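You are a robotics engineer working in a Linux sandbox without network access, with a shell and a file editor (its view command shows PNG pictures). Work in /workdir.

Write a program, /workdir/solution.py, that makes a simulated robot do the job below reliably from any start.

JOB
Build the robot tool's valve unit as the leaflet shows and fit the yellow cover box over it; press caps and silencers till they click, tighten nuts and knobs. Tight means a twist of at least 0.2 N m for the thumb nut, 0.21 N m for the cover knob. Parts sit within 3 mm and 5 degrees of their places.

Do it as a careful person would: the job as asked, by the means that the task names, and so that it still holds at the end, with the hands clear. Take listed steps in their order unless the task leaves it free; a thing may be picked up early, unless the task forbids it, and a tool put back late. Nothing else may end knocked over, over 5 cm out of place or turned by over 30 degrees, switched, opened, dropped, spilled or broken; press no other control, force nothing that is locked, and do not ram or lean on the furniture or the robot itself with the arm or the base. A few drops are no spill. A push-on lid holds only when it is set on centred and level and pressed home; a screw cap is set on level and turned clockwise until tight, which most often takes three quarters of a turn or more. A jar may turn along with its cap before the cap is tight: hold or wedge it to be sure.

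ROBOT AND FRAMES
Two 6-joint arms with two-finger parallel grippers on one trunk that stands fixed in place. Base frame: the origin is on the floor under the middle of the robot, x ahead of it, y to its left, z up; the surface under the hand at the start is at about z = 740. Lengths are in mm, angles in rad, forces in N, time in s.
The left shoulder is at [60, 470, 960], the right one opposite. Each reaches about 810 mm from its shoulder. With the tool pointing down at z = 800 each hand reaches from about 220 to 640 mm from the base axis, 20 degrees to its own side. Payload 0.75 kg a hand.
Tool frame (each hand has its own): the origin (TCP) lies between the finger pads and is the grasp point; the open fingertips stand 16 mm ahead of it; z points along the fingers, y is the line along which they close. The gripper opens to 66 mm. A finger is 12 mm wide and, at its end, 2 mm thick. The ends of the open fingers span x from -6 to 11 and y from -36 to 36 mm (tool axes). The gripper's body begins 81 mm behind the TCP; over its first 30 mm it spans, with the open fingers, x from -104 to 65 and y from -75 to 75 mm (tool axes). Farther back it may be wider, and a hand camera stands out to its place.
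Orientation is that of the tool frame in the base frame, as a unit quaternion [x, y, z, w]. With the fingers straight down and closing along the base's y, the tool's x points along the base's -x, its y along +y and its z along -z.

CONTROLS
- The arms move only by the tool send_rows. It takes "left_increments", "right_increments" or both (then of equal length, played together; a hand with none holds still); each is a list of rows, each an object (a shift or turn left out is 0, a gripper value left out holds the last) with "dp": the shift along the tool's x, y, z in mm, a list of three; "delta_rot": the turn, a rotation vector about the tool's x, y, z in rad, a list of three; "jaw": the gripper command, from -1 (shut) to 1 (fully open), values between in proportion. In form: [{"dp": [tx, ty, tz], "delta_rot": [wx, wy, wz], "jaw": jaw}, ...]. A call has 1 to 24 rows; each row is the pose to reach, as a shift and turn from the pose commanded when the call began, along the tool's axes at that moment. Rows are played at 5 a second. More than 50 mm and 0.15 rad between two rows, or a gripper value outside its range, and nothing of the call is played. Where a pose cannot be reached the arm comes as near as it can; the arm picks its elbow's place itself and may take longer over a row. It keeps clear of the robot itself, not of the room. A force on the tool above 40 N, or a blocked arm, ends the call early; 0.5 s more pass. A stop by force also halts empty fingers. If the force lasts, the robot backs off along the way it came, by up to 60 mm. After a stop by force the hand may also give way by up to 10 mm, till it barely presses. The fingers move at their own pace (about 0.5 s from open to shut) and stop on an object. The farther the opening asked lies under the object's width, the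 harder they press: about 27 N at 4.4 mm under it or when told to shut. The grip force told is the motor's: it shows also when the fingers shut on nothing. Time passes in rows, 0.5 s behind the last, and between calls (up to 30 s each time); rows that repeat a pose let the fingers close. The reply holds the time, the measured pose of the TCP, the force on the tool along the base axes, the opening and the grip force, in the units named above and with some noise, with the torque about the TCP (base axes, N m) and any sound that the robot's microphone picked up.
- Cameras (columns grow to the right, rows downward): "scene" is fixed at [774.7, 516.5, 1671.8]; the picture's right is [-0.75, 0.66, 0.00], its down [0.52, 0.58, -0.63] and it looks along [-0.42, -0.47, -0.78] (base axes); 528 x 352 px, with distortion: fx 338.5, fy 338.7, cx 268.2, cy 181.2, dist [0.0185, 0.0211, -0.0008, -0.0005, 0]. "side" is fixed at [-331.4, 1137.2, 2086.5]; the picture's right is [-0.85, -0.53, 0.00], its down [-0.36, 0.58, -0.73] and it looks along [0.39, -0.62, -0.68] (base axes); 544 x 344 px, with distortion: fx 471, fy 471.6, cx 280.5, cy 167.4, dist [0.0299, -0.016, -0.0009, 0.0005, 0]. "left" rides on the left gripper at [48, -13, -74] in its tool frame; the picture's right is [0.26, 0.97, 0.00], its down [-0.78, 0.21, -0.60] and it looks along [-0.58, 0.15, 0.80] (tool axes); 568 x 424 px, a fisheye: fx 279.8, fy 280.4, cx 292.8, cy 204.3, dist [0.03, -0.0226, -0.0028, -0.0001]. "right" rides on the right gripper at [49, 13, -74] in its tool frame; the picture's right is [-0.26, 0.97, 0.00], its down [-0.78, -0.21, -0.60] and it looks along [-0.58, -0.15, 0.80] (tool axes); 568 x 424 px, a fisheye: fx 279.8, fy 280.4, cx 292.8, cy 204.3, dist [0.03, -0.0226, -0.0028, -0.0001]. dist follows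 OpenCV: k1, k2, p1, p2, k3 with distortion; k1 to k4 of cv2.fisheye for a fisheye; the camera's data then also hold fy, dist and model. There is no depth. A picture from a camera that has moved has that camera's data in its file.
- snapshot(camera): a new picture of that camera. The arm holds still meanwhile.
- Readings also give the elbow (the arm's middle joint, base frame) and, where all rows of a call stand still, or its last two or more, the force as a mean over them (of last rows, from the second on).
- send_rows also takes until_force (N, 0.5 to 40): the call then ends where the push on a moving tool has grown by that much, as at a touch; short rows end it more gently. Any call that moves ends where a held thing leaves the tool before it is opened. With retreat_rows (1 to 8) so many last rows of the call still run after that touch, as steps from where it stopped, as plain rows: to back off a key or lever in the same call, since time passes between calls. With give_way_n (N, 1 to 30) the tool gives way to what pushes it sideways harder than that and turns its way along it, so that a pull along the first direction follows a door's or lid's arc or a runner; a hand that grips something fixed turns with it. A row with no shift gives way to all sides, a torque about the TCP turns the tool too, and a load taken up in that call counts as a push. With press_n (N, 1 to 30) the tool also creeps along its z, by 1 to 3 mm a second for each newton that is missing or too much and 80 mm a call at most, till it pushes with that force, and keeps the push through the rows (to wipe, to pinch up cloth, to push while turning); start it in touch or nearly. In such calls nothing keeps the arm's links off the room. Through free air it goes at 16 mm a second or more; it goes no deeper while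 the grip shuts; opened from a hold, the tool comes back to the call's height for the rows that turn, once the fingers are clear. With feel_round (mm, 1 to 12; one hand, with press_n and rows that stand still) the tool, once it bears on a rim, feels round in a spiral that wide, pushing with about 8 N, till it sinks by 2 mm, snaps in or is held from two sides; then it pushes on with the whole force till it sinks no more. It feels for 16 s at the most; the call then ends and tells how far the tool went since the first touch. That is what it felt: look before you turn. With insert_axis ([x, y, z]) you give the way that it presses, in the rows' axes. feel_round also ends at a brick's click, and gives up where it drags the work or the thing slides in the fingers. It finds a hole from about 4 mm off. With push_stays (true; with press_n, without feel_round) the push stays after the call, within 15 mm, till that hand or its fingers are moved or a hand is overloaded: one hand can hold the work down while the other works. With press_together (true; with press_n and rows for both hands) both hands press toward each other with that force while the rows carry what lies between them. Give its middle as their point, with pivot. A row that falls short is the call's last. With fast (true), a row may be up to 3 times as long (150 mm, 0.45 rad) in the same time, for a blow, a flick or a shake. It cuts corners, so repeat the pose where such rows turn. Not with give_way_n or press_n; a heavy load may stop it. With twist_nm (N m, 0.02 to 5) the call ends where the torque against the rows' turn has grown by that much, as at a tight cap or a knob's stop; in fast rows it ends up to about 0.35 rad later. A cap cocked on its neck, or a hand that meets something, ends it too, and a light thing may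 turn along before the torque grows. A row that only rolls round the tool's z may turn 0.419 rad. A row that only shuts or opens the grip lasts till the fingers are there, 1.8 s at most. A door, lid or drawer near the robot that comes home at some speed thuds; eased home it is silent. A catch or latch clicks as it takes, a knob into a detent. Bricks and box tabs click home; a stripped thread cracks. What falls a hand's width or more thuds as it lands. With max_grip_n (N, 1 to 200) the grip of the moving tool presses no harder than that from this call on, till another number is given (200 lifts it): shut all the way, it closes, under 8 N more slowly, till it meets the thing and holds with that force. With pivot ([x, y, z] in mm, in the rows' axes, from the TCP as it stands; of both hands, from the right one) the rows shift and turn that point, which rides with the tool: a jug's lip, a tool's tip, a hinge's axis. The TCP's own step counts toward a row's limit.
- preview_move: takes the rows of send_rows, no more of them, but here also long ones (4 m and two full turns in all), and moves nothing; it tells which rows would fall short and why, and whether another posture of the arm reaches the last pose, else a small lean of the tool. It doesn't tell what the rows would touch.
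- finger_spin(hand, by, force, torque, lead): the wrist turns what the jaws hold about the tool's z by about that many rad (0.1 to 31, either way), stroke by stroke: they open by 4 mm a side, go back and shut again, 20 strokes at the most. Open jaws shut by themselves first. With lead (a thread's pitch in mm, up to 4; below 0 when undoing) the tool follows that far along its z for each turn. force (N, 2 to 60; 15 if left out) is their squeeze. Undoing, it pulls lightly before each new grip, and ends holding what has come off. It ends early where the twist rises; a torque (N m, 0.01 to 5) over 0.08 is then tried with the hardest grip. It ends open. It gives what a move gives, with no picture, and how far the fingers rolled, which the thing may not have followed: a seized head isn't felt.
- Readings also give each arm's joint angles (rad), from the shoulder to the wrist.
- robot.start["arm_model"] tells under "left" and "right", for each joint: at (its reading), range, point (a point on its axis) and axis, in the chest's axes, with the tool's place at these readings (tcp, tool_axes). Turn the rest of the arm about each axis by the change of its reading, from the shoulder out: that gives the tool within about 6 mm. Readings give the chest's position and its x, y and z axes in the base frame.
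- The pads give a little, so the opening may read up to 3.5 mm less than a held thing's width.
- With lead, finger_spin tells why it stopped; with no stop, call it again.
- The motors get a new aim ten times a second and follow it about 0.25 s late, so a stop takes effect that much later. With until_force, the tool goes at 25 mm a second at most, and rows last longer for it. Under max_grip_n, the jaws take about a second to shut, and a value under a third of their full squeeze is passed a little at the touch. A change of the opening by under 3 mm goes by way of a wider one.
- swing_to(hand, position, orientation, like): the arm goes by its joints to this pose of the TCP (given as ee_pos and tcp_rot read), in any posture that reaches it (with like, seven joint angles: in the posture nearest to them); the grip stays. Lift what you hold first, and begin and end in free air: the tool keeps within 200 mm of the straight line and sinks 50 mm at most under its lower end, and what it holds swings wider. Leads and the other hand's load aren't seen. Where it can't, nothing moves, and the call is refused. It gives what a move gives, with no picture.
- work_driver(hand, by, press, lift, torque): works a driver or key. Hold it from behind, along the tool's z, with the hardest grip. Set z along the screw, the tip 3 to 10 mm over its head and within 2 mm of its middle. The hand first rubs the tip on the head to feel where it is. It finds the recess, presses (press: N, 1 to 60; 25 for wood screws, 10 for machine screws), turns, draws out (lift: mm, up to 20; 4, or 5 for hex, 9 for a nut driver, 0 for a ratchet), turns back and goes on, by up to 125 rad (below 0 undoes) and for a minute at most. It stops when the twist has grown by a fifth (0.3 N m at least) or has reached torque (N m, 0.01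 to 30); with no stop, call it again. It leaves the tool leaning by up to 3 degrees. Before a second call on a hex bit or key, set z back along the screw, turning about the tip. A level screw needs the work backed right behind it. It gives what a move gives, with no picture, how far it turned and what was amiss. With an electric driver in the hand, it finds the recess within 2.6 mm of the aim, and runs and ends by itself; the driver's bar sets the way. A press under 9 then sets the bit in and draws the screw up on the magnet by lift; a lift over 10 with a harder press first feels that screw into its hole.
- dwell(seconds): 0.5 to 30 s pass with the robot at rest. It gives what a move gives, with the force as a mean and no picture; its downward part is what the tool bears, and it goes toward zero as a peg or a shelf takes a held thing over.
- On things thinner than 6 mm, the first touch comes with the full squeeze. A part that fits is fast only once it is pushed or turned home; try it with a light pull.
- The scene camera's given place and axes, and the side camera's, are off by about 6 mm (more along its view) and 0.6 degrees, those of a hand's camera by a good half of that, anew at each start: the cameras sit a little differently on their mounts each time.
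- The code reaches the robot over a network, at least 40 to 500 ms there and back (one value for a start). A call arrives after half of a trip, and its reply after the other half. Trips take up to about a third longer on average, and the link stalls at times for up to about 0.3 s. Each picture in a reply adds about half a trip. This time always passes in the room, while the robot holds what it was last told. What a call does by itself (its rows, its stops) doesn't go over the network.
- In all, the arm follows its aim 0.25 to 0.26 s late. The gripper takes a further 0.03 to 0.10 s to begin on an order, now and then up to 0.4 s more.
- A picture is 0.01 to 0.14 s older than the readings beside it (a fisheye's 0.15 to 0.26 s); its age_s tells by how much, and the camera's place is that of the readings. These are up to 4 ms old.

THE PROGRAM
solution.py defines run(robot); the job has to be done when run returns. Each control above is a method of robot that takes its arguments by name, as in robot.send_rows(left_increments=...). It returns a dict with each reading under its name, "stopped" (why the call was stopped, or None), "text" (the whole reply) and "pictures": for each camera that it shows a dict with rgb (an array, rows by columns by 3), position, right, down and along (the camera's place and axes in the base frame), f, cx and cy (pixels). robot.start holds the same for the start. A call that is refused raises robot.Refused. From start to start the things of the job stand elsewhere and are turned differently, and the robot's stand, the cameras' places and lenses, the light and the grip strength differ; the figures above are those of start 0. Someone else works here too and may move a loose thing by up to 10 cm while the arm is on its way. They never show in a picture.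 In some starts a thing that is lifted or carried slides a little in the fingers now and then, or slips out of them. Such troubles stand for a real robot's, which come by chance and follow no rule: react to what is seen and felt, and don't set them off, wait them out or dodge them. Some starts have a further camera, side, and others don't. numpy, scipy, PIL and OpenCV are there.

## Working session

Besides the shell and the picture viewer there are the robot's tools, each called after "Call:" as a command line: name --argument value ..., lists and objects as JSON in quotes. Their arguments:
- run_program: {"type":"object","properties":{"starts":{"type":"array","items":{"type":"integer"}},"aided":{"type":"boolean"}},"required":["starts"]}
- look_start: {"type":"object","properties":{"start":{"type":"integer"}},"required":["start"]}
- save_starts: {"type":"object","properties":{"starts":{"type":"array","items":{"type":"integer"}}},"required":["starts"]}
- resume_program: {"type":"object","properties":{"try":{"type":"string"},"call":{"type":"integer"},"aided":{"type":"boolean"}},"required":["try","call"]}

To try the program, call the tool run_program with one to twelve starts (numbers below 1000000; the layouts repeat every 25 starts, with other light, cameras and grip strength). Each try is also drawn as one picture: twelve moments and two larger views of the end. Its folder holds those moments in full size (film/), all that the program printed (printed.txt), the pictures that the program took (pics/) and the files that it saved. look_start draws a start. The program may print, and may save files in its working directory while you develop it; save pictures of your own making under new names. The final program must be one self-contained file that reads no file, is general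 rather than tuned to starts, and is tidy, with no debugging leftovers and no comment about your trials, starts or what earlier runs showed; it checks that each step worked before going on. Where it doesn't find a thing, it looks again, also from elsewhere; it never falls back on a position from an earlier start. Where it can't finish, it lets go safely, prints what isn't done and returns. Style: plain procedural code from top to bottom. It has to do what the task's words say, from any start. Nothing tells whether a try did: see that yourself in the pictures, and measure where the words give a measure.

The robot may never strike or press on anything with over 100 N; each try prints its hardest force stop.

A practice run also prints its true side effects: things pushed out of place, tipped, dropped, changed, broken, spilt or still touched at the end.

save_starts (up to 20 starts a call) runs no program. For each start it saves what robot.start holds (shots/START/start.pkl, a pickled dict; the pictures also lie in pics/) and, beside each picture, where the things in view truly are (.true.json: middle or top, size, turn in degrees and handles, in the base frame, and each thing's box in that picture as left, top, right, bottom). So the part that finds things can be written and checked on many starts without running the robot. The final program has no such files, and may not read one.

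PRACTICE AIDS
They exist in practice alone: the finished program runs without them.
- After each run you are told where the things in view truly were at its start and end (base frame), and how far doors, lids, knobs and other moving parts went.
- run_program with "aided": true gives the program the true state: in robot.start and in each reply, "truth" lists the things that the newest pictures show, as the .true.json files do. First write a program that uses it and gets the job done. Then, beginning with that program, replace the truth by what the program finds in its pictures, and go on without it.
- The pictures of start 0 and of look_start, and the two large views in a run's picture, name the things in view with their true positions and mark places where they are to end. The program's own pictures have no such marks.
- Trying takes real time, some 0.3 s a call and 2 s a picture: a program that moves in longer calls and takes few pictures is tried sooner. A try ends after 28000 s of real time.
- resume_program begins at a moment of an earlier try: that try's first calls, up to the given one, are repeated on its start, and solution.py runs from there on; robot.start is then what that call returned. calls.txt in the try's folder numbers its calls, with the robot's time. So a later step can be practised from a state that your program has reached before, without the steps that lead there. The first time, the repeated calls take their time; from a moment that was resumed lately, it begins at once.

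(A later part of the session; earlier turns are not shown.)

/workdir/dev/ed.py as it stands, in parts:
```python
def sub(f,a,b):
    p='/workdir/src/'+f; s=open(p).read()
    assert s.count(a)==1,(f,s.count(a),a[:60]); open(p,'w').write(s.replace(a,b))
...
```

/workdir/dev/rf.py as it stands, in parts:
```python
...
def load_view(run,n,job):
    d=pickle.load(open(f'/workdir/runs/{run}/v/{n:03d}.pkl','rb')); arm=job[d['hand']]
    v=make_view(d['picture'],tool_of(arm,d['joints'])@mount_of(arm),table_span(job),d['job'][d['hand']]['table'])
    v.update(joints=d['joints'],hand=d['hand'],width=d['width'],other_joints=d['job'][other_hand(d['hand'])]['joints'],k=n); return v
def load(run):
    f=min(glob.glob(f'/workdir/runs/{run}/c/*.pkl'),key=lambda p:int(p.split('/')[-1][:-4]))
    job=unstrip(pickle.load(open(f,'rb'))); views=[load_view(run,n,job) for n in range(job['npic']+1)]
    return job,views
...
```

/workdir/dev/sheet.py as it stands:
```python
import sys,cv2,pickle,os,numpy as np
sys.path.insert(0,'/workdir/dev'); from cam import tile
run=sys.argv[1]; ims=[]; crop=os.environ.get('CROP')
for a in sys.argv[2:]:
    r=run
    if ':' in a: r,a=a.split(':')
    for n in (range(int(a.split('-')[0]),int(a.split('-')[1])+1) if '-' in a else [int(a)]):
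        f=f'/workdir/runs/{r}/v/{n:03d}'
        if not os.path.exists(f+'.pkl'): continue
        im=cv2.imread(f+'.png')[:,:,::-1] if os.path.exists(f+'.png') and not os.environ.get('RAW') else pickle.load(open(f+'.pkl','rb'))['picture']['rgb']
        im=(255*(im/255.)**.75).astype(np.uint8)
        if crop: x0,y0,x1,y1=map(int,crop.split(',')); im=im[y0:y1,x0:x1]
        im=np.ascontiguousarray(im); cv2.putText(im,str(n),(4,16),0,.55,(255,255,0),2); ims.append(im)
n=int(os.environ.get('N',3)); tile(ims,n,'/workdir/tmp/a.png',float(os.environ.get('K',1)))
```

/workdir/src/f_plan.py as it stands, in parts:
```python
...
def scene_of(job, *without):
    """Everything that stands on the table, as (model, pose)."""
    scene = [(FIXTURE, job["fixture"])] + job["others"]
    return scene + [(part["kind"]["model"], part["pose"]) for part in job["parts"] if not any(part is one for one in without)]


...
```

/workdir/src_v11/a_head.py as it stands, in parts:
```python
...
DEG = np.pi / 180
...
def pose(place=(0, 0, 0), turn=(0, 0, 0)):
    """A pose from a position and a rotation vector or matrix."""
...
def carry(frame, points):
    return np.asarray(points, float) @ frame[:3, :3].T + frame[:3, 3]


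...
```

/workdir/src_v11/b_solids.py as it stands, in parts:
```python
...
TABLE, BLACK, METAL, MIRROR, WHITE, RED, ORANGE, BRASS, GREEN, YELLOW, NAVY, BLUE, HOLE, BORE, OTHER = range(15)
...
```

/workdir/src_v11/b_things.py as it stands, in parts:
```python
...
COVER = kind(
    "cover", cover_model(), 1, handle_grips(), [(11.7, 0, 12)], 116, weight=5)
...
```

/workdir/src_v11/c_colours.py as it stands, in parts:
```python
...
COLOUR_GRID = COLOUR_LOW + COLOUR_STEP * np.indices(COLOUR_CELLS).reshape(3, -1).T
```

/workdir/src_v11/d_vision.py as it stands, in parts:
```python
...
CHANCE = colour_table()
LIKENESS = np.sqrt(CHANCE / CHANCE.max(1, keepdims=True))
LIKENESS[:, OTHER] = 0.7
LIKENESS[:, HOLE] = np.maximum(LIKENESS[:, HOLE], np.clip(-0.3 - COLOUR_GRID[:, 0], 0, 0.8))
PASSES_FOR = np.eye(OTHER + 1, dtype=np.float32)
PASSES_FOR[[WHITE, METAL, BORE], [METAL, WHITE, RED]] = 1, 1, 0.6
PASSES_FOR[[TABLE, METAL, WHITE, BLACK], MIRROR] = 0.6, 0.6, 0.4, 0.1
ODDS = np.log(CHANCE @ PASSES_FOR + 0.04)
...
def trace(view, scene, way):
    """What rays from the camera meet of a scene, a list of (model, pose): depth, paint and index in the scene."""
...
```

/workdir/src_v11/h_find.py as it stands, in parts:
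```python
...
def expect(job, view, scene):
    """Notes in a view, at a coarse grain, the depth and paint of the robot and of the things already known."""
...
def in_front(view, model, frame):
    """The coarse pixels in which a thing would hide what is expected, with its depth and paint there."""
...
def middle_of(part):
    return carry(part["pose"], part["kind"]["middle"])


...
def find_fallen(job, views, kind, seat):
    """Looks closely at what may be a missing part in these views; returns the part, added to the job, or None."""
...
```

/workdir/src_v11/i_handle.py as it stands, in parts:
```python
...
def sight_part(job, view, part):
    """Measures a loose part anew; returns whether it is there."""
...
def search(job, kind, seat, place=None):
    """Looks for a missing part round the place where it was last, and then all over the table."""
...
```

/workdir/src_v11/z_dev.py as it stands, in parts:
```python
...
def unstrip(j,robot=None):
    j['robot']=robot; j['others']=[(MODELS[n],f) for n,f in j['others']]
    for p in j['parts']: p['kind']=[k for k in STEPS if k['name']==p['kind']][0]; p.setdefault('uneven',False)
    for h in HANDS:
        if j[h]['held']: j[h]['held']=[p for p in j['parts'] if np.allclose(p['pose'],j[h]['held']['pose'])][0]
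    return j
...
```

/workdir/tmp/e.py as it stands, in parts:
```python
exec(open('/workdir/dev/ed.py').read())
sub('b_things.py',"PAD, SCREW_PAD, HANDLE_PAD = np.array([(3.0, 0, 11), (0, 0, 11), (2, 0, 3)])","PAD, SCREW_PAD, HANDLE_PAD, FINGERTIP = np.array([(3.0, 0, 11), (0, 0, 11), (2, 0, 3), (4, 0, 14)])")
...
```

```bash
cd /workdir; sed -n 1,190p src/h_find.py
```

```text
# ------------------------------------------------------------------ finding things by their colours

GRAIN, FLOOR_STEP, SINK = 3, 4.0, 0.02


def expect(job, view, scene):
    """Notes in a view, at a coarse grain, the depth and paint of the robot and of the things already known."""
    arm, other = job[view["hand"]], job[other_hand(view["hand"])]
    pixels = np.moveaxis(np.mgrid[0:view["rgb"].shape[1]:GRAIN, 0:view["rgb"].shape[0]:GRAIN], 0, -1)
    view["ways"] = np.float32(rays(view, pixels))
    robot = [own_fingers(job, view)] + whole_arm(arm, view["joints"])[:2] + whole_arm(other, view["other_joints"])
    depth, paint, _ = trace(view, robot, view["ways"].reshape(-1, 3))
    hidden = np.isfinite(depth).reshape(pixels.shape[:2]) | ~in_picture(view, pixels)
    view["depth"] = np.where(cv2.dilate(np.uint8(hidden), np.ones((3, 3), np.uint8)), np.float32(0), np.float32(np.inf))
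    view["paint"] = np.uint8(paint).reshape(hidden.shape)
    expect_also(view, scene)


def prepared(job, views):
    for view in views:
        expect(job, view, scene_of(job))
    return views


def in_front(view, model, frame):
    """The coarse pixels in which a thing would hide what is expected, with its depth and paint there."""
    corners = unit(carry(frame, np.concatenate([piece["corners"] for piece in model])) - view["pose"][:3, 3])
    middle = unit(corners.mean(0))
    near = np.nonzero(view["ways"] @ np.float32(middle) > (corners @ middle).min() - 0.001)
    depth, paint, _ = trace(view, [(model, frame)], view["ways"][near])
    nearer = depth < view["depth"][near]
    return (near[0][nearer], near[1][nearer]), depth[nearer], paint[nearer]


def expect_also(view, scene):
    for model, frame in scene:
        pixels, depth, paint = in_front(view, model, frame)
        view["depth"][pixels], view["paint"][pixels] = depth, OTHER if model is LEAFLET else paint


def support(views, model, frame):
    """How much the pictures speak for a thing at a pose, and how many pixels of it they show."""
    total = area = 0.0
    for view in views:
        pixels, _, paint = in_front(view, model, frame)
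        cells = view["cell"][GRAIN * pixels[1], GRAIN * pixels[0]]
        total += GRAIN ** 2 * (ODDS[cells, paint] - ODDS[cells, view["paint"][pixels]]).sum()
        area += GRAIN ** 2 * len(paint)
    return dict(total=total, area=area)


def sample(view, points):
    """For points in the room: their colour cells, the odds of what was expected there, and how many pixels a square mm takes."""
    pixels, out = project(view, points), points - view["pose"][:3, 3]
    coarse = tuple(np.clip(pixels[..., k] / GRAIN + 0.5, 0, view["depth"].shape[k] - 1).astype(int) for k in (0, 1))
    square, cells = np.einsum("...i,...i", out, out), cells_at(view, pixels)
    return cells, ODDS[cells, view["paint"][coarse]], (square < (view["depth"][coarse] + 3) ** 2) * view["focal"][0] ** 2 / square


def evidence(views, surface, frames):
    """A quick estimate of the support for each of several poses that lie close together."""
    normals = surface["normals"] @ frames[0, :3, :3].T
    paints = np.where((surface["paints"] == METAL) & (normals[:, 2] < 0.6), MIRROR, surface["paints"])
    total = np.zeros(len(frames))
    for view in views:
        facing = (normals * unit(view["pose"][:3, 3] - carry(frames[0], surface["points"]))).sum(1)
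        front = facing > 0.05
        cells, expected, scale = sample(view, surface["points"][front] @ frames[:, :3, :3].transpose(0, 2, 1) + frames[:, None, :3, 3])
        total += (scale * (ODDS[cells, paints[front]] - expected)) @ (surface["areas"] * facing)[front]
    return total


def ground_of(job):
    """The height of what a falling thing would land on, for every square mm."""
    heights = height_map([(model, frame) for model, frame in scene_of(job) if model is not ROBOT_BASE])[0]
    return TABLE_Z + cv2.erode(heights, np.ones((5, 5), np.uint8)) / 4


def ground_under(ground, points):
    return ground[tuple(np.clip(points[..., k] - MAP_LOW[k] + 0.5, 0, MAP_SHAPE[k] - 1).astype(int) for k in (0, 1))]


def laid(ground, surface, frames):
    """The poses raised or lowered till the surface touches the ground."""
    points = surface["points"] @ frames[:, :3, :3].transpose(0, 2, 1) + frames[:, None, :3, 3]
    return frames - np.multiply.outer((points[..., 2] - ground_under(ground, points)).min(1), np.outer((0, 0, 1, 0), (0, 0, 0, 1)))


def climb(views, surface, frame, steps, axes=(Z,), ground=None):
    """Shifts a pose and turns it about some axes, by ever finer steps, to where the evidence is best. On a ground it tends to lie low."""
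    centre = surface["points"].mean(0)
    reach = np.linalg.norm(surface["points"] - centre, axis=1).max()
    moves = np.array([(x, y, 0, 0, 0, 0) for x in (0, -1, 1) for y in (0, -1, 1)] + [(0, 0, 0, *(sign * axis / reach)) for axis in axes for sign in (1, -1)])
    for step in steps:
        for _ in range(16):
            frames = np.array([shifted(turned(frame, move[3:], carry(frame, centre)), move[:3]) for move in moves * step])
            frames = frames if ground is None else laid(ground, surface, frames)
            merits, lift = evidence(views, surface, frames), frames[:, 2] @ np.append(centre, 1)
            best = np.argmax(merits - SINK * abs(merits[0]) * (lift - lift[0]))
            frame = frames[best]
            if best == 0:
                break
    return frame


def likely_poses(views, kind, rest, count, ground=None):
    """The poses on the table, or on a ground above it, at which all pictures show a kind's paints instead of what was expected."""
    low, high = views[0]["span"]
    grid = np.moveaxis(np.mgrid[low[0]:high[0]:FLOOR_STEP, low[1]:high[1]:FLOOR_STEP], 0, -1)
    shown = kind["skin"]["areas"] * np.maximum(kind["skin"]["normals"] @ rest[2, :3] + 0.15, 0)
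    middle = np.average(carry(rest, kind["skin"]["points"]), 0, shown)
    points = np.dstack([grid, middle[2] + (np.full(grid.shape[:2], TABLE_Z) if ground is None else ground_under(ground, grid))])
    odds = ODDS[:, np.bincount(kind["skin"]["paints"], shown, OTHER + 1) > 0.25 * shown.sum()].max(1)
    total, area = np.zeros((2,) + grid.shape[:2], np.float32)
    for view in views:
        near = np.linalg.norm(grid - view["pose"][:2, 3], axis=-1) < 420
        cells, expected, scale = sample(view, points[near])
        total[near] += scale * (odds[cells] - expected)
        area[near] += scale
    half = np.sqrt(3 * np.average((carry(rest, kind["skin"]["points"]) - middle) ** 2, 0, shown))[:2]
    steps = 1 if kind["round"] and rest[2, 2] > 0.9 else int(max(12, 2.5 * half.max() / half.min()))
    reach = int(length(half) / FLOOR_STEP) + 1
    around = np.moveaxis(np.mgrid[-reach:reach + 1, -reach:reach + 1], 0, -1) * FLOOR_STEP
    prints = [np.clip((half - abs(around @ turn[:2, :2])) / FLOOR_STEP + 0.5, 0, 1).prod(-1)
              for turn in about(2, np.arange(steps) * np.pi / steps)]
    merits = np.array([cv2.filter2D(total / (area + 0.3), -1, each / each.sum(), borderType=cv2.BORDER_CONSTANT) for each in prints])
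    merit, frames = merits.max(0), []
    while len(frames) < count and merit.max() > 0.25:
        cell = np.unravel_index(np.argmax(merit), merit.shape)
        yaw = np.argmax(merits[:, cell[0], cell[1]]) * np.pi / steps
        frames.append(pose(points[cell], Z * yaw) @ pose(-middle) @ rest)
        merit[(abs((grid - grid[cell]) @ about(2, yaw)[:2, :2]) < half + 10).all(-1)] = 0
    return frames


def showing(views, kind, frame):
    """The few views that show most of a part."""
    areas = np.array([sample(view, carry(frame, kind["skin"]["points"][::5]))[2].mean() for view in views])
    return [views[k] for k in np.argsort(-areas)[:6] if areas[k] > 0.15 * areas.max()]


def upward(surface, frame):
    return {key: values[surface["normals"] @ frame[2, :3] > 0.4] for key, values in surface.items()}


def settled(views, kind, frame):
    """The best pose near a likely one, tried at all turns and both ways round."""
    views, turning = showing(views, kind, frame), len(kind["turns"]) < 24 or frame[2, 2] < 0.9
    if frame[2, 2] < 0.9:
        top = upward(kind["skin"], frame)
        middle = carry(frame, top["points"].mean(0))
        frames = np.array([shifted(turned(frame, Z * yaw * DEG, middle), (x, y, 0))
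                           for yaw in range(0, 360, 15) for x in (0, -6, 6) for y in (0, -6, 6)])
        frame = frames[np.argmax(evidence(views, top, frames))]
    tries = [climb(views, kind["skin"], frame, (3, 1.5, 0.7), (Z,) if turning else ())]
    if len(kind["turns"]) == 1 and frame[2, 2] > 0.9:
        flipped = turned(tries[0], Z * np.pi, carry(tries[0], kind["middle"]))
        tries += [flipped, climb(views, kind["skin"], flipped, (3, 1.5, 0.7))]
        tries.append(turned(tries[2], Z * np.pi, carry(tries[2], kind["middle"])))
    tries = [dict(support(views, kind["model"], frame), pose=frame) for frame in tries]
    return dict(max(tries, key=lambda each: each["total"]), kind=kind, views=views, uneven=False, placed=False,
                tries=tries,  # DEV
                )


def middle_of(part):
    return carry(part["pose"], part["kind"]["middle"])


def resting_leeway(part, shift, rise, turn):
    """How a part may be off as it rests: it keeps its height and tilt unless it lies on something."""
    kind, frame = part["kind"], part["pose"]
    tilt, rise = (0.4 * DEG, rise) if not part["uneven"] else (4 * DEG, 3)
    turning = len(kind["turns"]) < 24 or frame[2, 2] < 0.9
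    return leeway(pose(middle_of(part)), (shift, shift, rise), (tilt, tilt, turn if turning else 0.001))


def polished(job, views, part):
    """A part with its pose made finer by the edges that several views show, the share of them that were found, and each view's fit."""
    frame, prior = part["pose"], resting_leeway(part, 5, 0.1, 8 * DEG)
    fits = [fit(view, part["kind"]["model"], frame, [own_fingers(job, view)] + scene_of(job), prior, (7, 3.5, 2)) for view in views]
    weights, pull = np.diag(prior["spread"] ** -2.0), np.zeros(6)
    for found in fits:
        if found["share"] > 0.55:
            weight = np.linalg.inv(found["doubt"] + np.diag([0.7] * 3 + [0.3 * DEG] * 3) ** 2)
            weights, pull = weights + weight, pull + weight @ gaps(inverse(prior["frame"]) @ found["pose"] @ inverse(frame) @ prior["frame"])
    change = np.linalg.solve(weights, pull) * (1 if part["uneven"] else np.array([1, 1, 0, 0, 0, 1]))
    return dict(part, pose=shifted(turned(frame, change[3:], prior["frame"][:3, 3]), change[:3]), fits=fits,
                share=np.average([found["share"] for found in fits], weights=[found["edge_count"] + 0.1 for found in fits]))
```

```bash
cd /workdir; K=0.7 python dev/sheet.py 041_start776 60 62-65 75-78
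```

```text
(no output)
```

View /workdir/tmp/a.png

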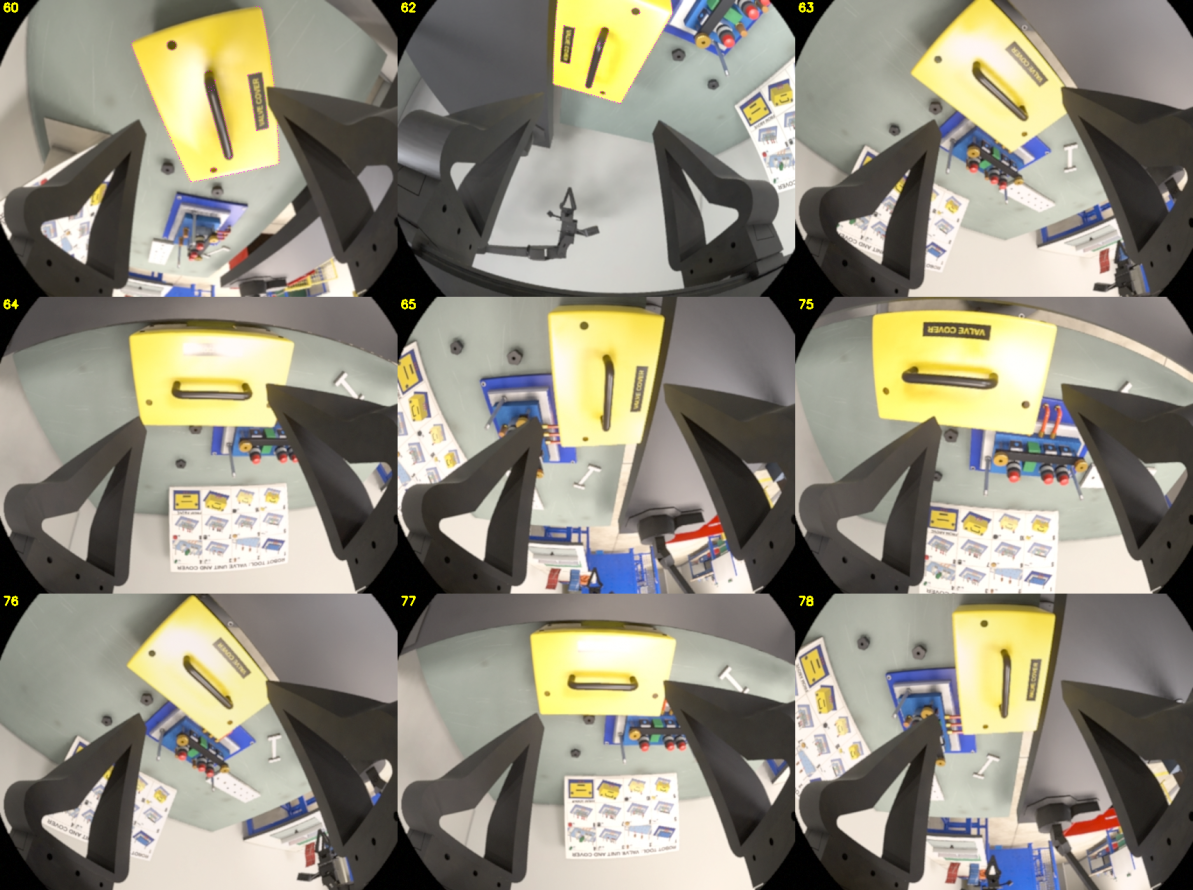

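```bash
cd /workdir; echo "survey means:"; grep -h "^part cover" runs/03[3-9]*/trace.txt runs/04*/trace.txt | sed 's/.*mean \([0-9.]*\).*share \([0-9.]*\)/\1 \2/' | sort -n | head -8 | tr '\n' ';'; echo; echo "pick support:"; grep -h -A1 "fit cover .* best" runs/03[3-9]*/trace.txt runs/04*/trace.txt | grep support | awk '{print $2}' | sort -n | head -20 | tr '\n' ' '; echo
for k in silencer valve "blanking block" "clamp bar" "thumb nut" coil cap knob; do echo -n "$k: "; grep -h "^part $k " runs/03[3-9]*/trace.txt runs/04*/trace.txt | sed 's/.*mean \([0-9.]*\).*share \([0-9.]*\)/\1 \2/' | sort -n | head -6 | tr '\n' ';'; echo; done
cat > tmp/q.py <<'E'
import sys; sys.path.insert(0,'/workdir/dev')
from rf import *
run='041_start776'
job=unstrip(pickle.load(open(f'/workdir/runs/{run}/v/076.pkl','rb'))['job'])
job['parts']=[p for p in job['parts'] if p['kind'] is not COVER]
F=pose((274,-59,747.5),Y*-4*DEG*0)
for n in (60,63,64,65,75,76,77,78):
    v=load_view(run,n,job); expect(job,v,scene_of(job))
    G=F if n>60 else pose((534,-332,740),Z*32*DEG)
    px,_,paint=in_front(v,COVER['model'],G); cells=v['cell'][3*px[1],3*px[0]][paint==YELLOW]
    f=COLOUR_GRID[cells]; o=np.argsort(f[:,2])
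    print(n,v['table'],'best paint',np.bincount(CHANCE[cells].argmax(1),minlength=OTHER+1))
    print('   ',[np.median(f[c],0).round(2).tolist() for c in np.array_split(o,8)])
print(TABLE,BLACK,METAL,MIRROR,WHITE,RED,ORANGE,BRASS,GREEN,YELLOW,NAVY,BLUE,HOLE,BORE,OTHER)
E
python tmp/q.py | sed 's/\([0-9]\.[0-9][0-9]\)[0-9]*/\1/g'
```

```text
survey means:
0.80 0.75;2.20 0.85;2.35 0.90;2.37 0.90;2.43 0.93;2.49 0.88;2.52 0.90;2.52 0.91;
pick support:
-0.63 0.36 0.38 0.71 0.73 0.82 1.32 1.44 1.60 1.67 1.76 1.77 1.80 1.82 1.82 1.85 1.89 1.90 1.91 1.95 
silencer: 2.05 0.84;2.42 0.89;2.44 0.89;2.58 0.81;2.59 0.90;2.60 0.81;
valve: 1.12 0.72;1.13 0.76;1.32 0.89;1.33 0.90;1.35 0.87;1.40 0.81;
blanking block: 2.65 0.93;2.74 0.86;2.77 0.94;2.87 0.95;2.89 0.90;2.94 0.86;
clamp bar: 2.27 0.71;2.28 0.76;2.32 0.79;2.35 0.68;2.35 0.84;2.37 0.68;
thumb nut: 2.17 0.85;2.20 0.88;2.21 0.69;2.27 0.82;2.27 0.85;2.29 0.88;
coil: 0.87 0.93;0.99 0.96;1.04 0.97;1.08 0.98;1.12 0.96;1.12 0.98;
cap: 2.82 0.76;2.82 0.87;2.83 0.82;2.85 0.84;2.85 0.89;2.86 0.88;
knob: 1.72 0.83;1.77 0.89;1.79 0.98;1.87 0.97;1.90 0.95;1.92 0.81;
60 [140.86 144.09 129.45] best paint [   0   10    0    0   42    0    0 2009    0 1655    0    0    0    0    0]
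    [[0.12, 2.15, -3.35], [0.26, 2.15, -3.35], [0.26, 1.85, -3.2], [0.4, 1.4, -3.05], [0.4, 1.7, -2.9], [0.4, 0.95, -2.75], [0.54, 0.5, -2.45], [0.54, 0.35, -1.55]]
63 [142.28 144.75 131.26] best paint [   0   19   18    2  305    0    0 1959    0  347    0    0    0    0    1]
    [[0.26, 1.7, -3.2], [0.4, 1.25, -2.82], [0.4, 0.95, -2.6], [0.4, 0.95, -2.45], [0.54, 0.95, -2.3], [0.54, 0.95, -2.3], [0.54, 0.95, -1.7], [0.54, 0.8, 0.55]]
64 [143.73 147.17 133.61] best paint [   0   72    0    6  154    0    0 2252    0  451    0    0    0    0    4]
    [[0.26, 1.55, -3.2], [0.4, 0.95, -3.05], [0.4, 0.8, -2.9], [0.4, 0.65, -2.75], [0.4, 0.65, -2.45], [0.54, 0.65, -2.15], [0.54, 0.65, -1.85], [0.54, 0.65, -0.8]]
65 [163.61 165.9  150.67] best paint [   4   16    8    7  105    0    0 2252    0  518    0    0    0    0    1]
    [[0.12, 1.85, -3.2], [0.26, 1.25, -3.05], [0.26, 1.1, -2.9], [0.26, 0.95, -2.75], [0.26, 0.8, -2.6], [0.4, 0.5, -2.45], [0.4, 0.5, -2.15], [0.4, 0.5, -1.1]]
75 [149.98 152.78 138.63] best paint [   2   62    3   15  415    0    0 2566    0  785    0    0    0    0    3]
    [[0.26, 1.7, -3.35], [0.26, 1.1, -3.2], [0.26, 0.95, -3.2], [0.4, 0.5, -2.9], [0.4, 0.35, -2.6], [0.4, 0.35, -2.3], [0.54, 0.35, -1.85], [0.54, 0.35, 0.7]]
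76 [137.13 139.16 126.06] best paint [   0    7   15    2  346    0    0 1659    0  235    0    0    0    0    2]
    [[0.26, 1.7, -3.2], [0.4, 1.25, -2.75], [0.54, 0.95, -2.45], [0.54, 0.95, -2.3], [0.54, 0.95, -2.15], [0.54, 0.95, -2.0], [0.54, 0.95, -1.1], [0.54, 0.95, 0.85]]
77 [149.44 152.76 138.51] best paint [   0   41    7    5  249    0    0 1915    0  219    0    0    0    0    2]
    [[0.26, 1.4, -3.2], [0.4, 0.5, -3.05], [0.4, 0.5, -2.9], [0.4, 0.5, -2.75], [0.4, 0.35, -2.3], [0.4, 0.35, -2.0], [0.54, 0.35, -1.55], [0.54, 0.35, 0.25]]
78 [159.54 161.76 146.7 ] best paint [   0   12    7    2   41    0    0 1906    0  434    0    0    0    0    3]
    [[0.12, 1.7, -3.2], [0.26, 1.4, -3.05], [0.26, 1.25, -2.9], [0.26, 1.1, -2.75], [0.26, 1.1, -2.6], [0.4, 0.95, -2.45], [0.4, 0.95, -2.15], [0.4, 0.95, -1.55]]
0 1 2 3 4 5 6 7 8 9 10 11 12 13 14
```

```bash
cd /workdir; sed -n 120,234p src/d_vision.py; grep -B1 -A1 -H "fit cover .* best" runs/03[3-9]*/trace.txt runs/04*/trace.txt | grep -E "support (-|0\.)" | cut -c1-100; grep -H "^part cover" runs/03[3-9]*/trace.txt runs/04*/trace.txt | grep "mean 0"
```

```text
                    paint[near[hit][upright]] = MIRROR
    return depth, paint, owner


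def outline(view, model, frame, around, spacing=3.0):
    """The model's edges that the picture should show, with the paints on their two sides."""
    eye = view["pose"][:3, 3]
    own_eye = (eye - frame[:3, 3]) @ frame[:3, :3]
    points, ways = [np.zeros((0, 3))], [np.zeros((0, 3))]
    tags = [np.zeros((0, 2), int)]  # DEV
    for piece in model:
        if piece["edged"]:
            front = (piece["planes"][:, :3] @ own_eye + piece["planes"][:, 3] > 0)[piece["faces"]]
            shown = (front[:, 0] != front[:, 1]) | (front.all(1) & piece["sharp"])
            points.append(piece["points"][shown])
            ways.append(piece["ways"][shown])
            tags.append(np.c_[np.full(shown.sum(), [id(p) for p in model].index(id(piece))), np.nonzero(shown)[0]])  # DEV
    points, ways = np.concatenate(points), np.concatenate(ways)
    pixels = project(view, carry(frame, points))
    along = project(view, carry(frame, points + 0.2 * ways)) - pixels
    normals = unit(along)[:, ::-1] * (1, -1)
    steep = np.linalg.norm(along, axis=1) * np.linalg.norm(points - own_eye, axis=1) < 0.04 * view["focal"][0]
    keep = np.nonzero(in_picture(view, pixels) & ~steep)[0]
    keep = keep[np.unique(np.floor(pixels[keep] / spacing) @ (1, 1000), return_index=True)[1]]
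    points, pixels, normals = points[keep], pixels[keep], normals[keep]
    sides = np.concatenate([pixels - 1.3 * normals, pixels + 1.3 * normals])
    depth, paint, owner = (each.reshape(2, -1) for each in trace(view, [(model, frame)] + around, rays(view, sides)))
    distance = np.linalg.norm(points - own_eye, axis=1)
    seen = (depth.min(0) > 0.975 * distance - 1) & ((owner == 0) & (depth < 1.025 * distance + 1)).any(0)
    crease = (paint[0] == paint[1]) & (abs(np.minimum(depth[0], 1e4) - np.minimum(depth[1], 1e4)) < 0.05 * distance)
    seen &= ~crease | (paint[0] != BLACK)
    return dict(points=points[seen], normals=normals[seen], paints=paint.T[seen], crease=crease[seen],
                tags=np.concatenate(tags)[keep][seen],  # DEV
                )


def match_edges(view, edges, frame, reach):
    """For each edge point the likeliest step in the picture along its normal, and how clear that is."""
    pixels = project(view, carry(frame, edges["points"]))
    offsets = np.arange(-reach - 2.5, reach + 2.6, 0.5)
    line = pixels[:, None] + offsets[:, None] * edges["normals"][:, None]
    beside = edges["normals"][:, None, ::-1] * (1, -1)
    rgb = view["rgb"].astype(np.float32)
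    profile = sum(cv2.remap(rgb, (line + k * beside).astype(np.float32), None, cv2.INTER_LINEAR) for k in (-1, 0, 1)) / 3
    step = np.linalg.norm(profile[:, 2:] - profile[:, :-2], axis=2)[:, 3:-3]
    cells = cells_at(view, line)
    before = LIKENESS[cells[:, :-8], edges["paints"][:, :1]]
    after = LIKENESS[cells[:, 8:], edges["paints"][:, 1:]]
    contrast = step / (profile[:, 4:-4].mean(2) + 40)
    merit = (contrast / (contrast + 0.08) * (0.15 + before) * (0.15 + after))[:, 1:-1]
    peak = (step[:, 1:-1] >= step[:, :-2]) & (step[:, 1:-1] > step[:, 2:]) & (contrast[:, 1:-1] > 0.02)
    best = np.argmax(merit * peak * np.exp(-0.7 * (offsets[5:-5] / reach) ** 2), 1)
    each = np.arange(len(best))
    low, top, high = (step[each, best + k] for k in range(3))
    offset = offsets[5:-5][best] + 0.25 * np.clip((high - low) / np.maximum(2 * top - low - high, 1e-6), -1, 1)
    return pixels + offset[:, None] * edges["normals"], np.minimum((merit * peak)[each, best] / 0.5, 1)


def leeway(frame, shift, turn):
    """How far a fit may stray: along and about the axes of a frame."""
    return dict(frame=frame, spread=np.concatenate([np.broadcast_to(shift, 3), np.broadcast_to(turn, 3)]))


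def fit(view, model, frame, around, prior, reaches=(7, 3.5, 2), expected=None):
    """Moves a model's pose till its edges lie on those of the picture.

    Returns the pose, the share of the edges that were found, their number, and the pose's uncertainty.
    """
    axes, spread = prior["frame"], prior["spread"]
    base = inverse(axes) @ (frame if expected is None else expected)
    start = inverse(axes) @ frame @ inverse(base)
    state = np.concatenate([start[:3, 3], turn_of(start)])
    nudges = np.diag([0.05] * 3 + [5e-4] * 3)
    result = dict(pose=frame, share=0.0, count=0, edge_count=0, doubt=np.diag(spread ** 2))
    for reach in reaches:
        edges = outline(view, model, frame, around)
        if len(edges["points"]) < 6:
            return dict(result, share=0.0, count=0)
        target, clear = match_edges(view, edges, frame, reach)
        trust = clear * np.where(edges["crease"], 0.4, 1.0)
        for scale in np.geomspace(reach / 2, max(reach / 6, 0.5), 4):
            frames = np.array([axes @ pose(s[:3], s[3:]) @ base for s in np.vstack([state, state + nudges])])
            points = edges["points"] @ frames[:, :3, :3].transpose(0, 2, 1) + frames[:, None, :3, 3]
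            miss = ((project(view, points) - target) * edges["normals"]).sum(-1)
            slope = (miss[1:] - miss[0]) / np.diag(nudges)[:, None]
            weight = trust / (1 + (miss[0] / scale) ** 2) ** 2 / (2.5 * scale) ** 2
            normal = (slope * weight) @ slope.T + np.diag(spread ** -2.0)
            state = state - np.linalg.solve(normal, slope @ (weight * miss[0]) + state / spread ** 2)
        frame = axes @ pose(state[:3], state[3:]) @ base
        found = np.minimum(2 * clear, 1) * (abs(miss[0]) < 1.2)
        worth = np.where(edges["crease"], 0.3, 1.0)
        result = dict(pose=frame, share=float(found @ worth / worth.sum()), count=int(found.sum()), edge_count=len(found),
                      doubt=np.linalg.inv(normal), strayed=length(state / spread))
        result.update(edges=edges, target=target, weight=weight, miss=miss[0], clear=clear)  # DEV
    return result


def best_shift(view, model, frame, around, reach):
    """The shift in the picture, up to reach pixels, at which the model's edges meet the right paints."""
    edges = outline(view, model, frame, around, spacing=4.0)
    use = np.nonzero(edges["paints"][:, 0] != edges["paints"][:, 1])[0]
    use = use[::1 + len(use) // 300]
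    if len(use) < 6:
        return np.zeros(2), 0.0
    pixels, normals = project(view, carry(frame, edges["points"][use])), edges["normals"][use]
    best, score = np.zeros(2), 0.0
    for step, span in ((3, reach), (1, 3)):
        shifts = best + np.mgrid[-span:span + 1:step, -span:span + 1:step].reshape(2, -1).T
        gap = normals * (1 + 0.6 * step)
        scores = (LIKENESS[cells_at(view, pixels - gap + shifts[:, None]), edges["paints"][use, 0]]
                  * LIKENESS[cells_at(view, pixels + gap + shifts[:, None]), edges["paints"][use, 1]]).mean(1)
        scores *= 1 - 0.1 * (shifts ** 2).sum(1) / reach ** 2
        best, score = shifts[np.argmax(scores)], float(scores.max())
    return best, score

runs/037_start713/trace.txt-   support 0.36 35460.0
runs/038_start724/trace.txt-   support 0.38 38106.0
runs/038_start734/trace.txt-   support 0.73 22527.0
runs/039_start752/trace.txt-   support -0.63 34686.0
runs/039_start754/trace.txt-   support 0.71 35883.0
runs/041_start788/trace.txt-   support 0.82 15327.0
runs/038_start734/trace.txt:part cover           [ 424.8 -468.4  813.9] yaw 124  mean 0.80 area 68463 share 0.75
```

```bash
cd /workdir; cat > tmp/q.py <<'E'
import sys,re; sys.path.insert(0,'/workdir/dev')
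from rf import *
S.say=lambda *a: print(*a) if 'support' in str(a[0]) or 'best' in str(a[-1]) or 'rough' in a[0] or 'close' in a[0] else None
for run in '037_start713 038_start724 038_start734 039_start752 039_start754 041_start788 041_start776 041_start763'.split():
    L=open(f'/workdir/runs/{run}/trace.txt').read().split('\n')
    for i,l in enumerate(L):
        if re.search('fit cover .* best',l):
            n=int(re.search(r'picture (\d+)',L[i-3]).group(1))
            job=unstrip(pickle.load(open(f'/workdir/runs/{run}/v/{n:03d}.pkl','rb'))['job'])
            p=[p for p in job['parts'] if p['kind'] is COVER][0]; before=p['pose']
            print(run,n,l,L[i+1],L[i-1][:70]); ok=S.sight_part(job,load_view(run,n,job),p); print('     ',ok,(middle_of(p)-carry(before,COVER['middle'])))
run='041_start776'
job=unstrip(pickle.load(open(f'/workdir/runs/{run}/v/063.pkl','rb'))['job'])
S.views_round=lambda j,*a:[load_view(run,n,j) for n in (76,77,78)]
t=time.time();p=S.find_fallen(job,[load_view(run,n,job) for n in (63,64,65)],COVER,job['fixture']@COVER['seats'][0]); print(p and p['pose'],time.time()-t)
E
python - <<'E'
exec(open('dev/ed.py').read())
sub('d_vision.py','''PASSES_FOR[[WHITE, METAL, BORE], [METAL, WHITE, RED]] = 1, 1, 0.6
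''','''PASSES_FOR[[WHITE, METAL, BORE, BRASS], [METAL, WHITE, RED, YELLOW]] = 1, 1, 0.6, 0.7
''')
sub('d_vision.py','''LIKENESS[:, OTHER] = 0.7
''','''LIKENESS[:, OTHER] = 0.7
LIKENESS[:, YELLOW] = np.maximum(LIKENESS[:, YELLOW], 0.7 * LIKENESS[:, BRASS])  # glare turns yellow pale
''')
E
python dev/build.py; python tmp/q.py
```

```text
2215 lines
037_start713 63    fit cover 0.10 best    support 0.36 35460.0    fit cover 0.10 33 [ -0.51 -25.07   0.01   0.11   0.01  -2.63] [1.61
   fit cover 0.13 best
   support 1.05 35028.0
      False [0. 0. 0.]
037_start713 70    fit cover 0.92 best    support 2.86 30834.0    fit cover 0.92 279 [ 0.15 -0.5   0.42  0.08  0.04  0.07] [0.38 0.16
   fit cover 0.92 best
   support 3.06 30834.0
      True [ 0.17 -0.5   0.41]
037_start713 72    fit cover 0.96 best    support 1.91 15246.0    fit cover 0.96 217 [ 1.08 -1.17  0.7   0.09  0.05  0.16] [0.18 0.71
   fit cover 0.96 best
   support 1.91 15246.0
      True [ 1.09 -1.19  0.67]
038_start724 86    fit cover 0.15 best    support 0.38 38106.0    fit cover 0.15 52 [-2.78 -4.03 -0.02 -0.06  0.03  1.67] [1.51 0.69 
   fit cover 0.16 best
   support 0.44 38079.0
      False [0. 0. 0.]
038_start724 93    fit cover 0.94 best    support 2.92 37791.0    fit cover 0.94 329 [ 0.08  0.1  -0.16  0.07  0.17 -0.05] [0.31 0.13
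   fit cover 0.95 best
   support 3.07 37791.0
      True [ 0.07  0.1  -0.17]
038_start724 95    fit cover 0.96 best    support 2.86 16326.0    fit cover 0.96 229 [-1.77 -0.32  0.14  0.16  0.19  0.14] [0.36 0.59
   fit cover 0.96 best
   support 3.02 16326.0
      True [-1.79 -0.34  0.16]
038_start734 89    fit cover 0.78 best    support 1.32 35406.0    fit cover 0.78 262 [-0.7   0.12  0.35 -0.06  0.08 -0.01] [0.42 0.22
   fit cover 0.90 best
   support 2.45 35442.0
      True [-0.85  0.1   0.52]
038_start734 91    fit cover 0.67 best    support 0.73 22527.0    fit cover 0.67 172 [-1.17  0.26  0.81 -0.05 -0.08  0.43] [0.52 0.7 
   fit cover 0.87 best
   support 2.22 22536.0
      True [-1.19  0.34  0.95]
039_start752 60    fit cover 0.09 best    support -0.63 34686.0    fit cover 0.08 28 [ -8.01 -11.68   0.09   0.06  -0.04  -0.9 ] [1.36
   fit cover 0.12 best
   support -0.46 34677.0
      False [0. 0. 0.]
039_start752 67    fit cover 0.88 best    support 2.16 35046.0    fit cover 0.88 275 [-0.01  0.04 -0.13  0.16  0.08  0.02] [0.3  0.25
   fit cover 0.94 best
   support 2.70 35019.0
      True [ 0.07 -0.01 -0.19]
039_start752 69    fit cover 0.79 best    support 2.01 48843.0    fit cover 0.79 341 [-0.18  0.55 -0.09 -0.08 -0.03 -0.21] [0.14 0.18
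   fit cover 0.90 best
   support 2.83 48843.0
      True [-0.18  0.53 -0.12]
039_start754 74    fit cover 0.23 best    support 0.71 35883.0    fit cover 0.23 78 [ 2.43 -3.96  0.27  0.04 -0.05  4.69] [1.4  0.33 
   fit cover 0.24 best
   support 0.84 36027.0
      False [0. 0. 0.]
039_start754 81    fit cover 0.92 best    support 2.83 36270.0    fit cover 0.92 314 [-0.23 -0.34  0.34  0.04  0.13  0.01] [0.35 0.14
   fit cover 0.92 best
   support 3.03 36252.0
      True [-0.22 -0.34  0.34]
039_start754 83    fit cover 0.81 best    support 1.85 52137.0    fit cover 0.81 370 [-1.74  0.08  0.04 -0.02 -0.05 -0.34] [0.13 0.16
   fit cover 0.92 best
   support 2.68 52119.0
      True [-1.76  0.04  0.  ]
041_start788 66    fit cover 0.84 best    support 2.46 36045.0    fit cover 0.84 282 [ 0.25 -0.23 -0.5   0.09  0.16  0.05] [0.35 0.16
   fit cover 0.93 best
   support 2.92 36063.0
      True [ 0.24 -0.19 -0.46]
041_start788 68    fit cover 0.83 best    support 0.82 15327.0    fit cover 0.83 194 [-0.52  0.22  0.51  0.02  0.09 -0.03] [0.25 0.93
   fit cover 0.89 best
   support 1.61 15336.0
      True [-0.5   0.27  0.58]
041_start776 60    fit cover 0.77 best    support 1.67 36909.0    fit cover 0.77 258 [ 0.55 -0.79 -0.12  0.22 -0.12 -0.02] [0.24 0.3 
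   fit cover 0.92 best
   support 2.78 36909.0
      True [ 0.56 -0.78 -0.16]
041_start776 62    fit cover 0.91 best    support 1.60 17523.0    fit cover 0.91 243 [ 2.38  1.23  0.39  0.8  -4.   -0.01] [0.2  0.62
   fit cover 0.95 best
   support 2.36 17532.0
      True [2.38 1.23 0.4 ]
041_start763 68    fit cover 0.90 best    support 2.85 35127.0    fit cover 0.90 301 [ 0.59 -0.32 -0.07  0.1   0.1   0.03] [0.32 0.15
   fit cover 0.91 best
   support 3.05 35118.0
      True [ 0.59 -0.32 -0.07]
041_start763 70    fit cover 0.92 best    support 1.89 16191.0    fit cover 0.92 229 [ 0.31 -1.12  0.93  0.01  0.11  0.38] [0.2  0.74
   fit cover 0.93 best
   support 1.91 16200.0
      True [ 0.32 -1.1   0.96]
   rough [273.25 -59.68 820.17] mean 2.3 84006.0
   close [274.08 -58.86 821.28] tilt 4 mean 2.2 share 0.83 True
[[  1.     0.    -0.07 279.48]
 [ -0.     1.    -0.01 -57.89]
 [  0.07   0.01   1.   747.58]
 [  0.     0.     0.     1.  ]] 0.6396586894989014
```

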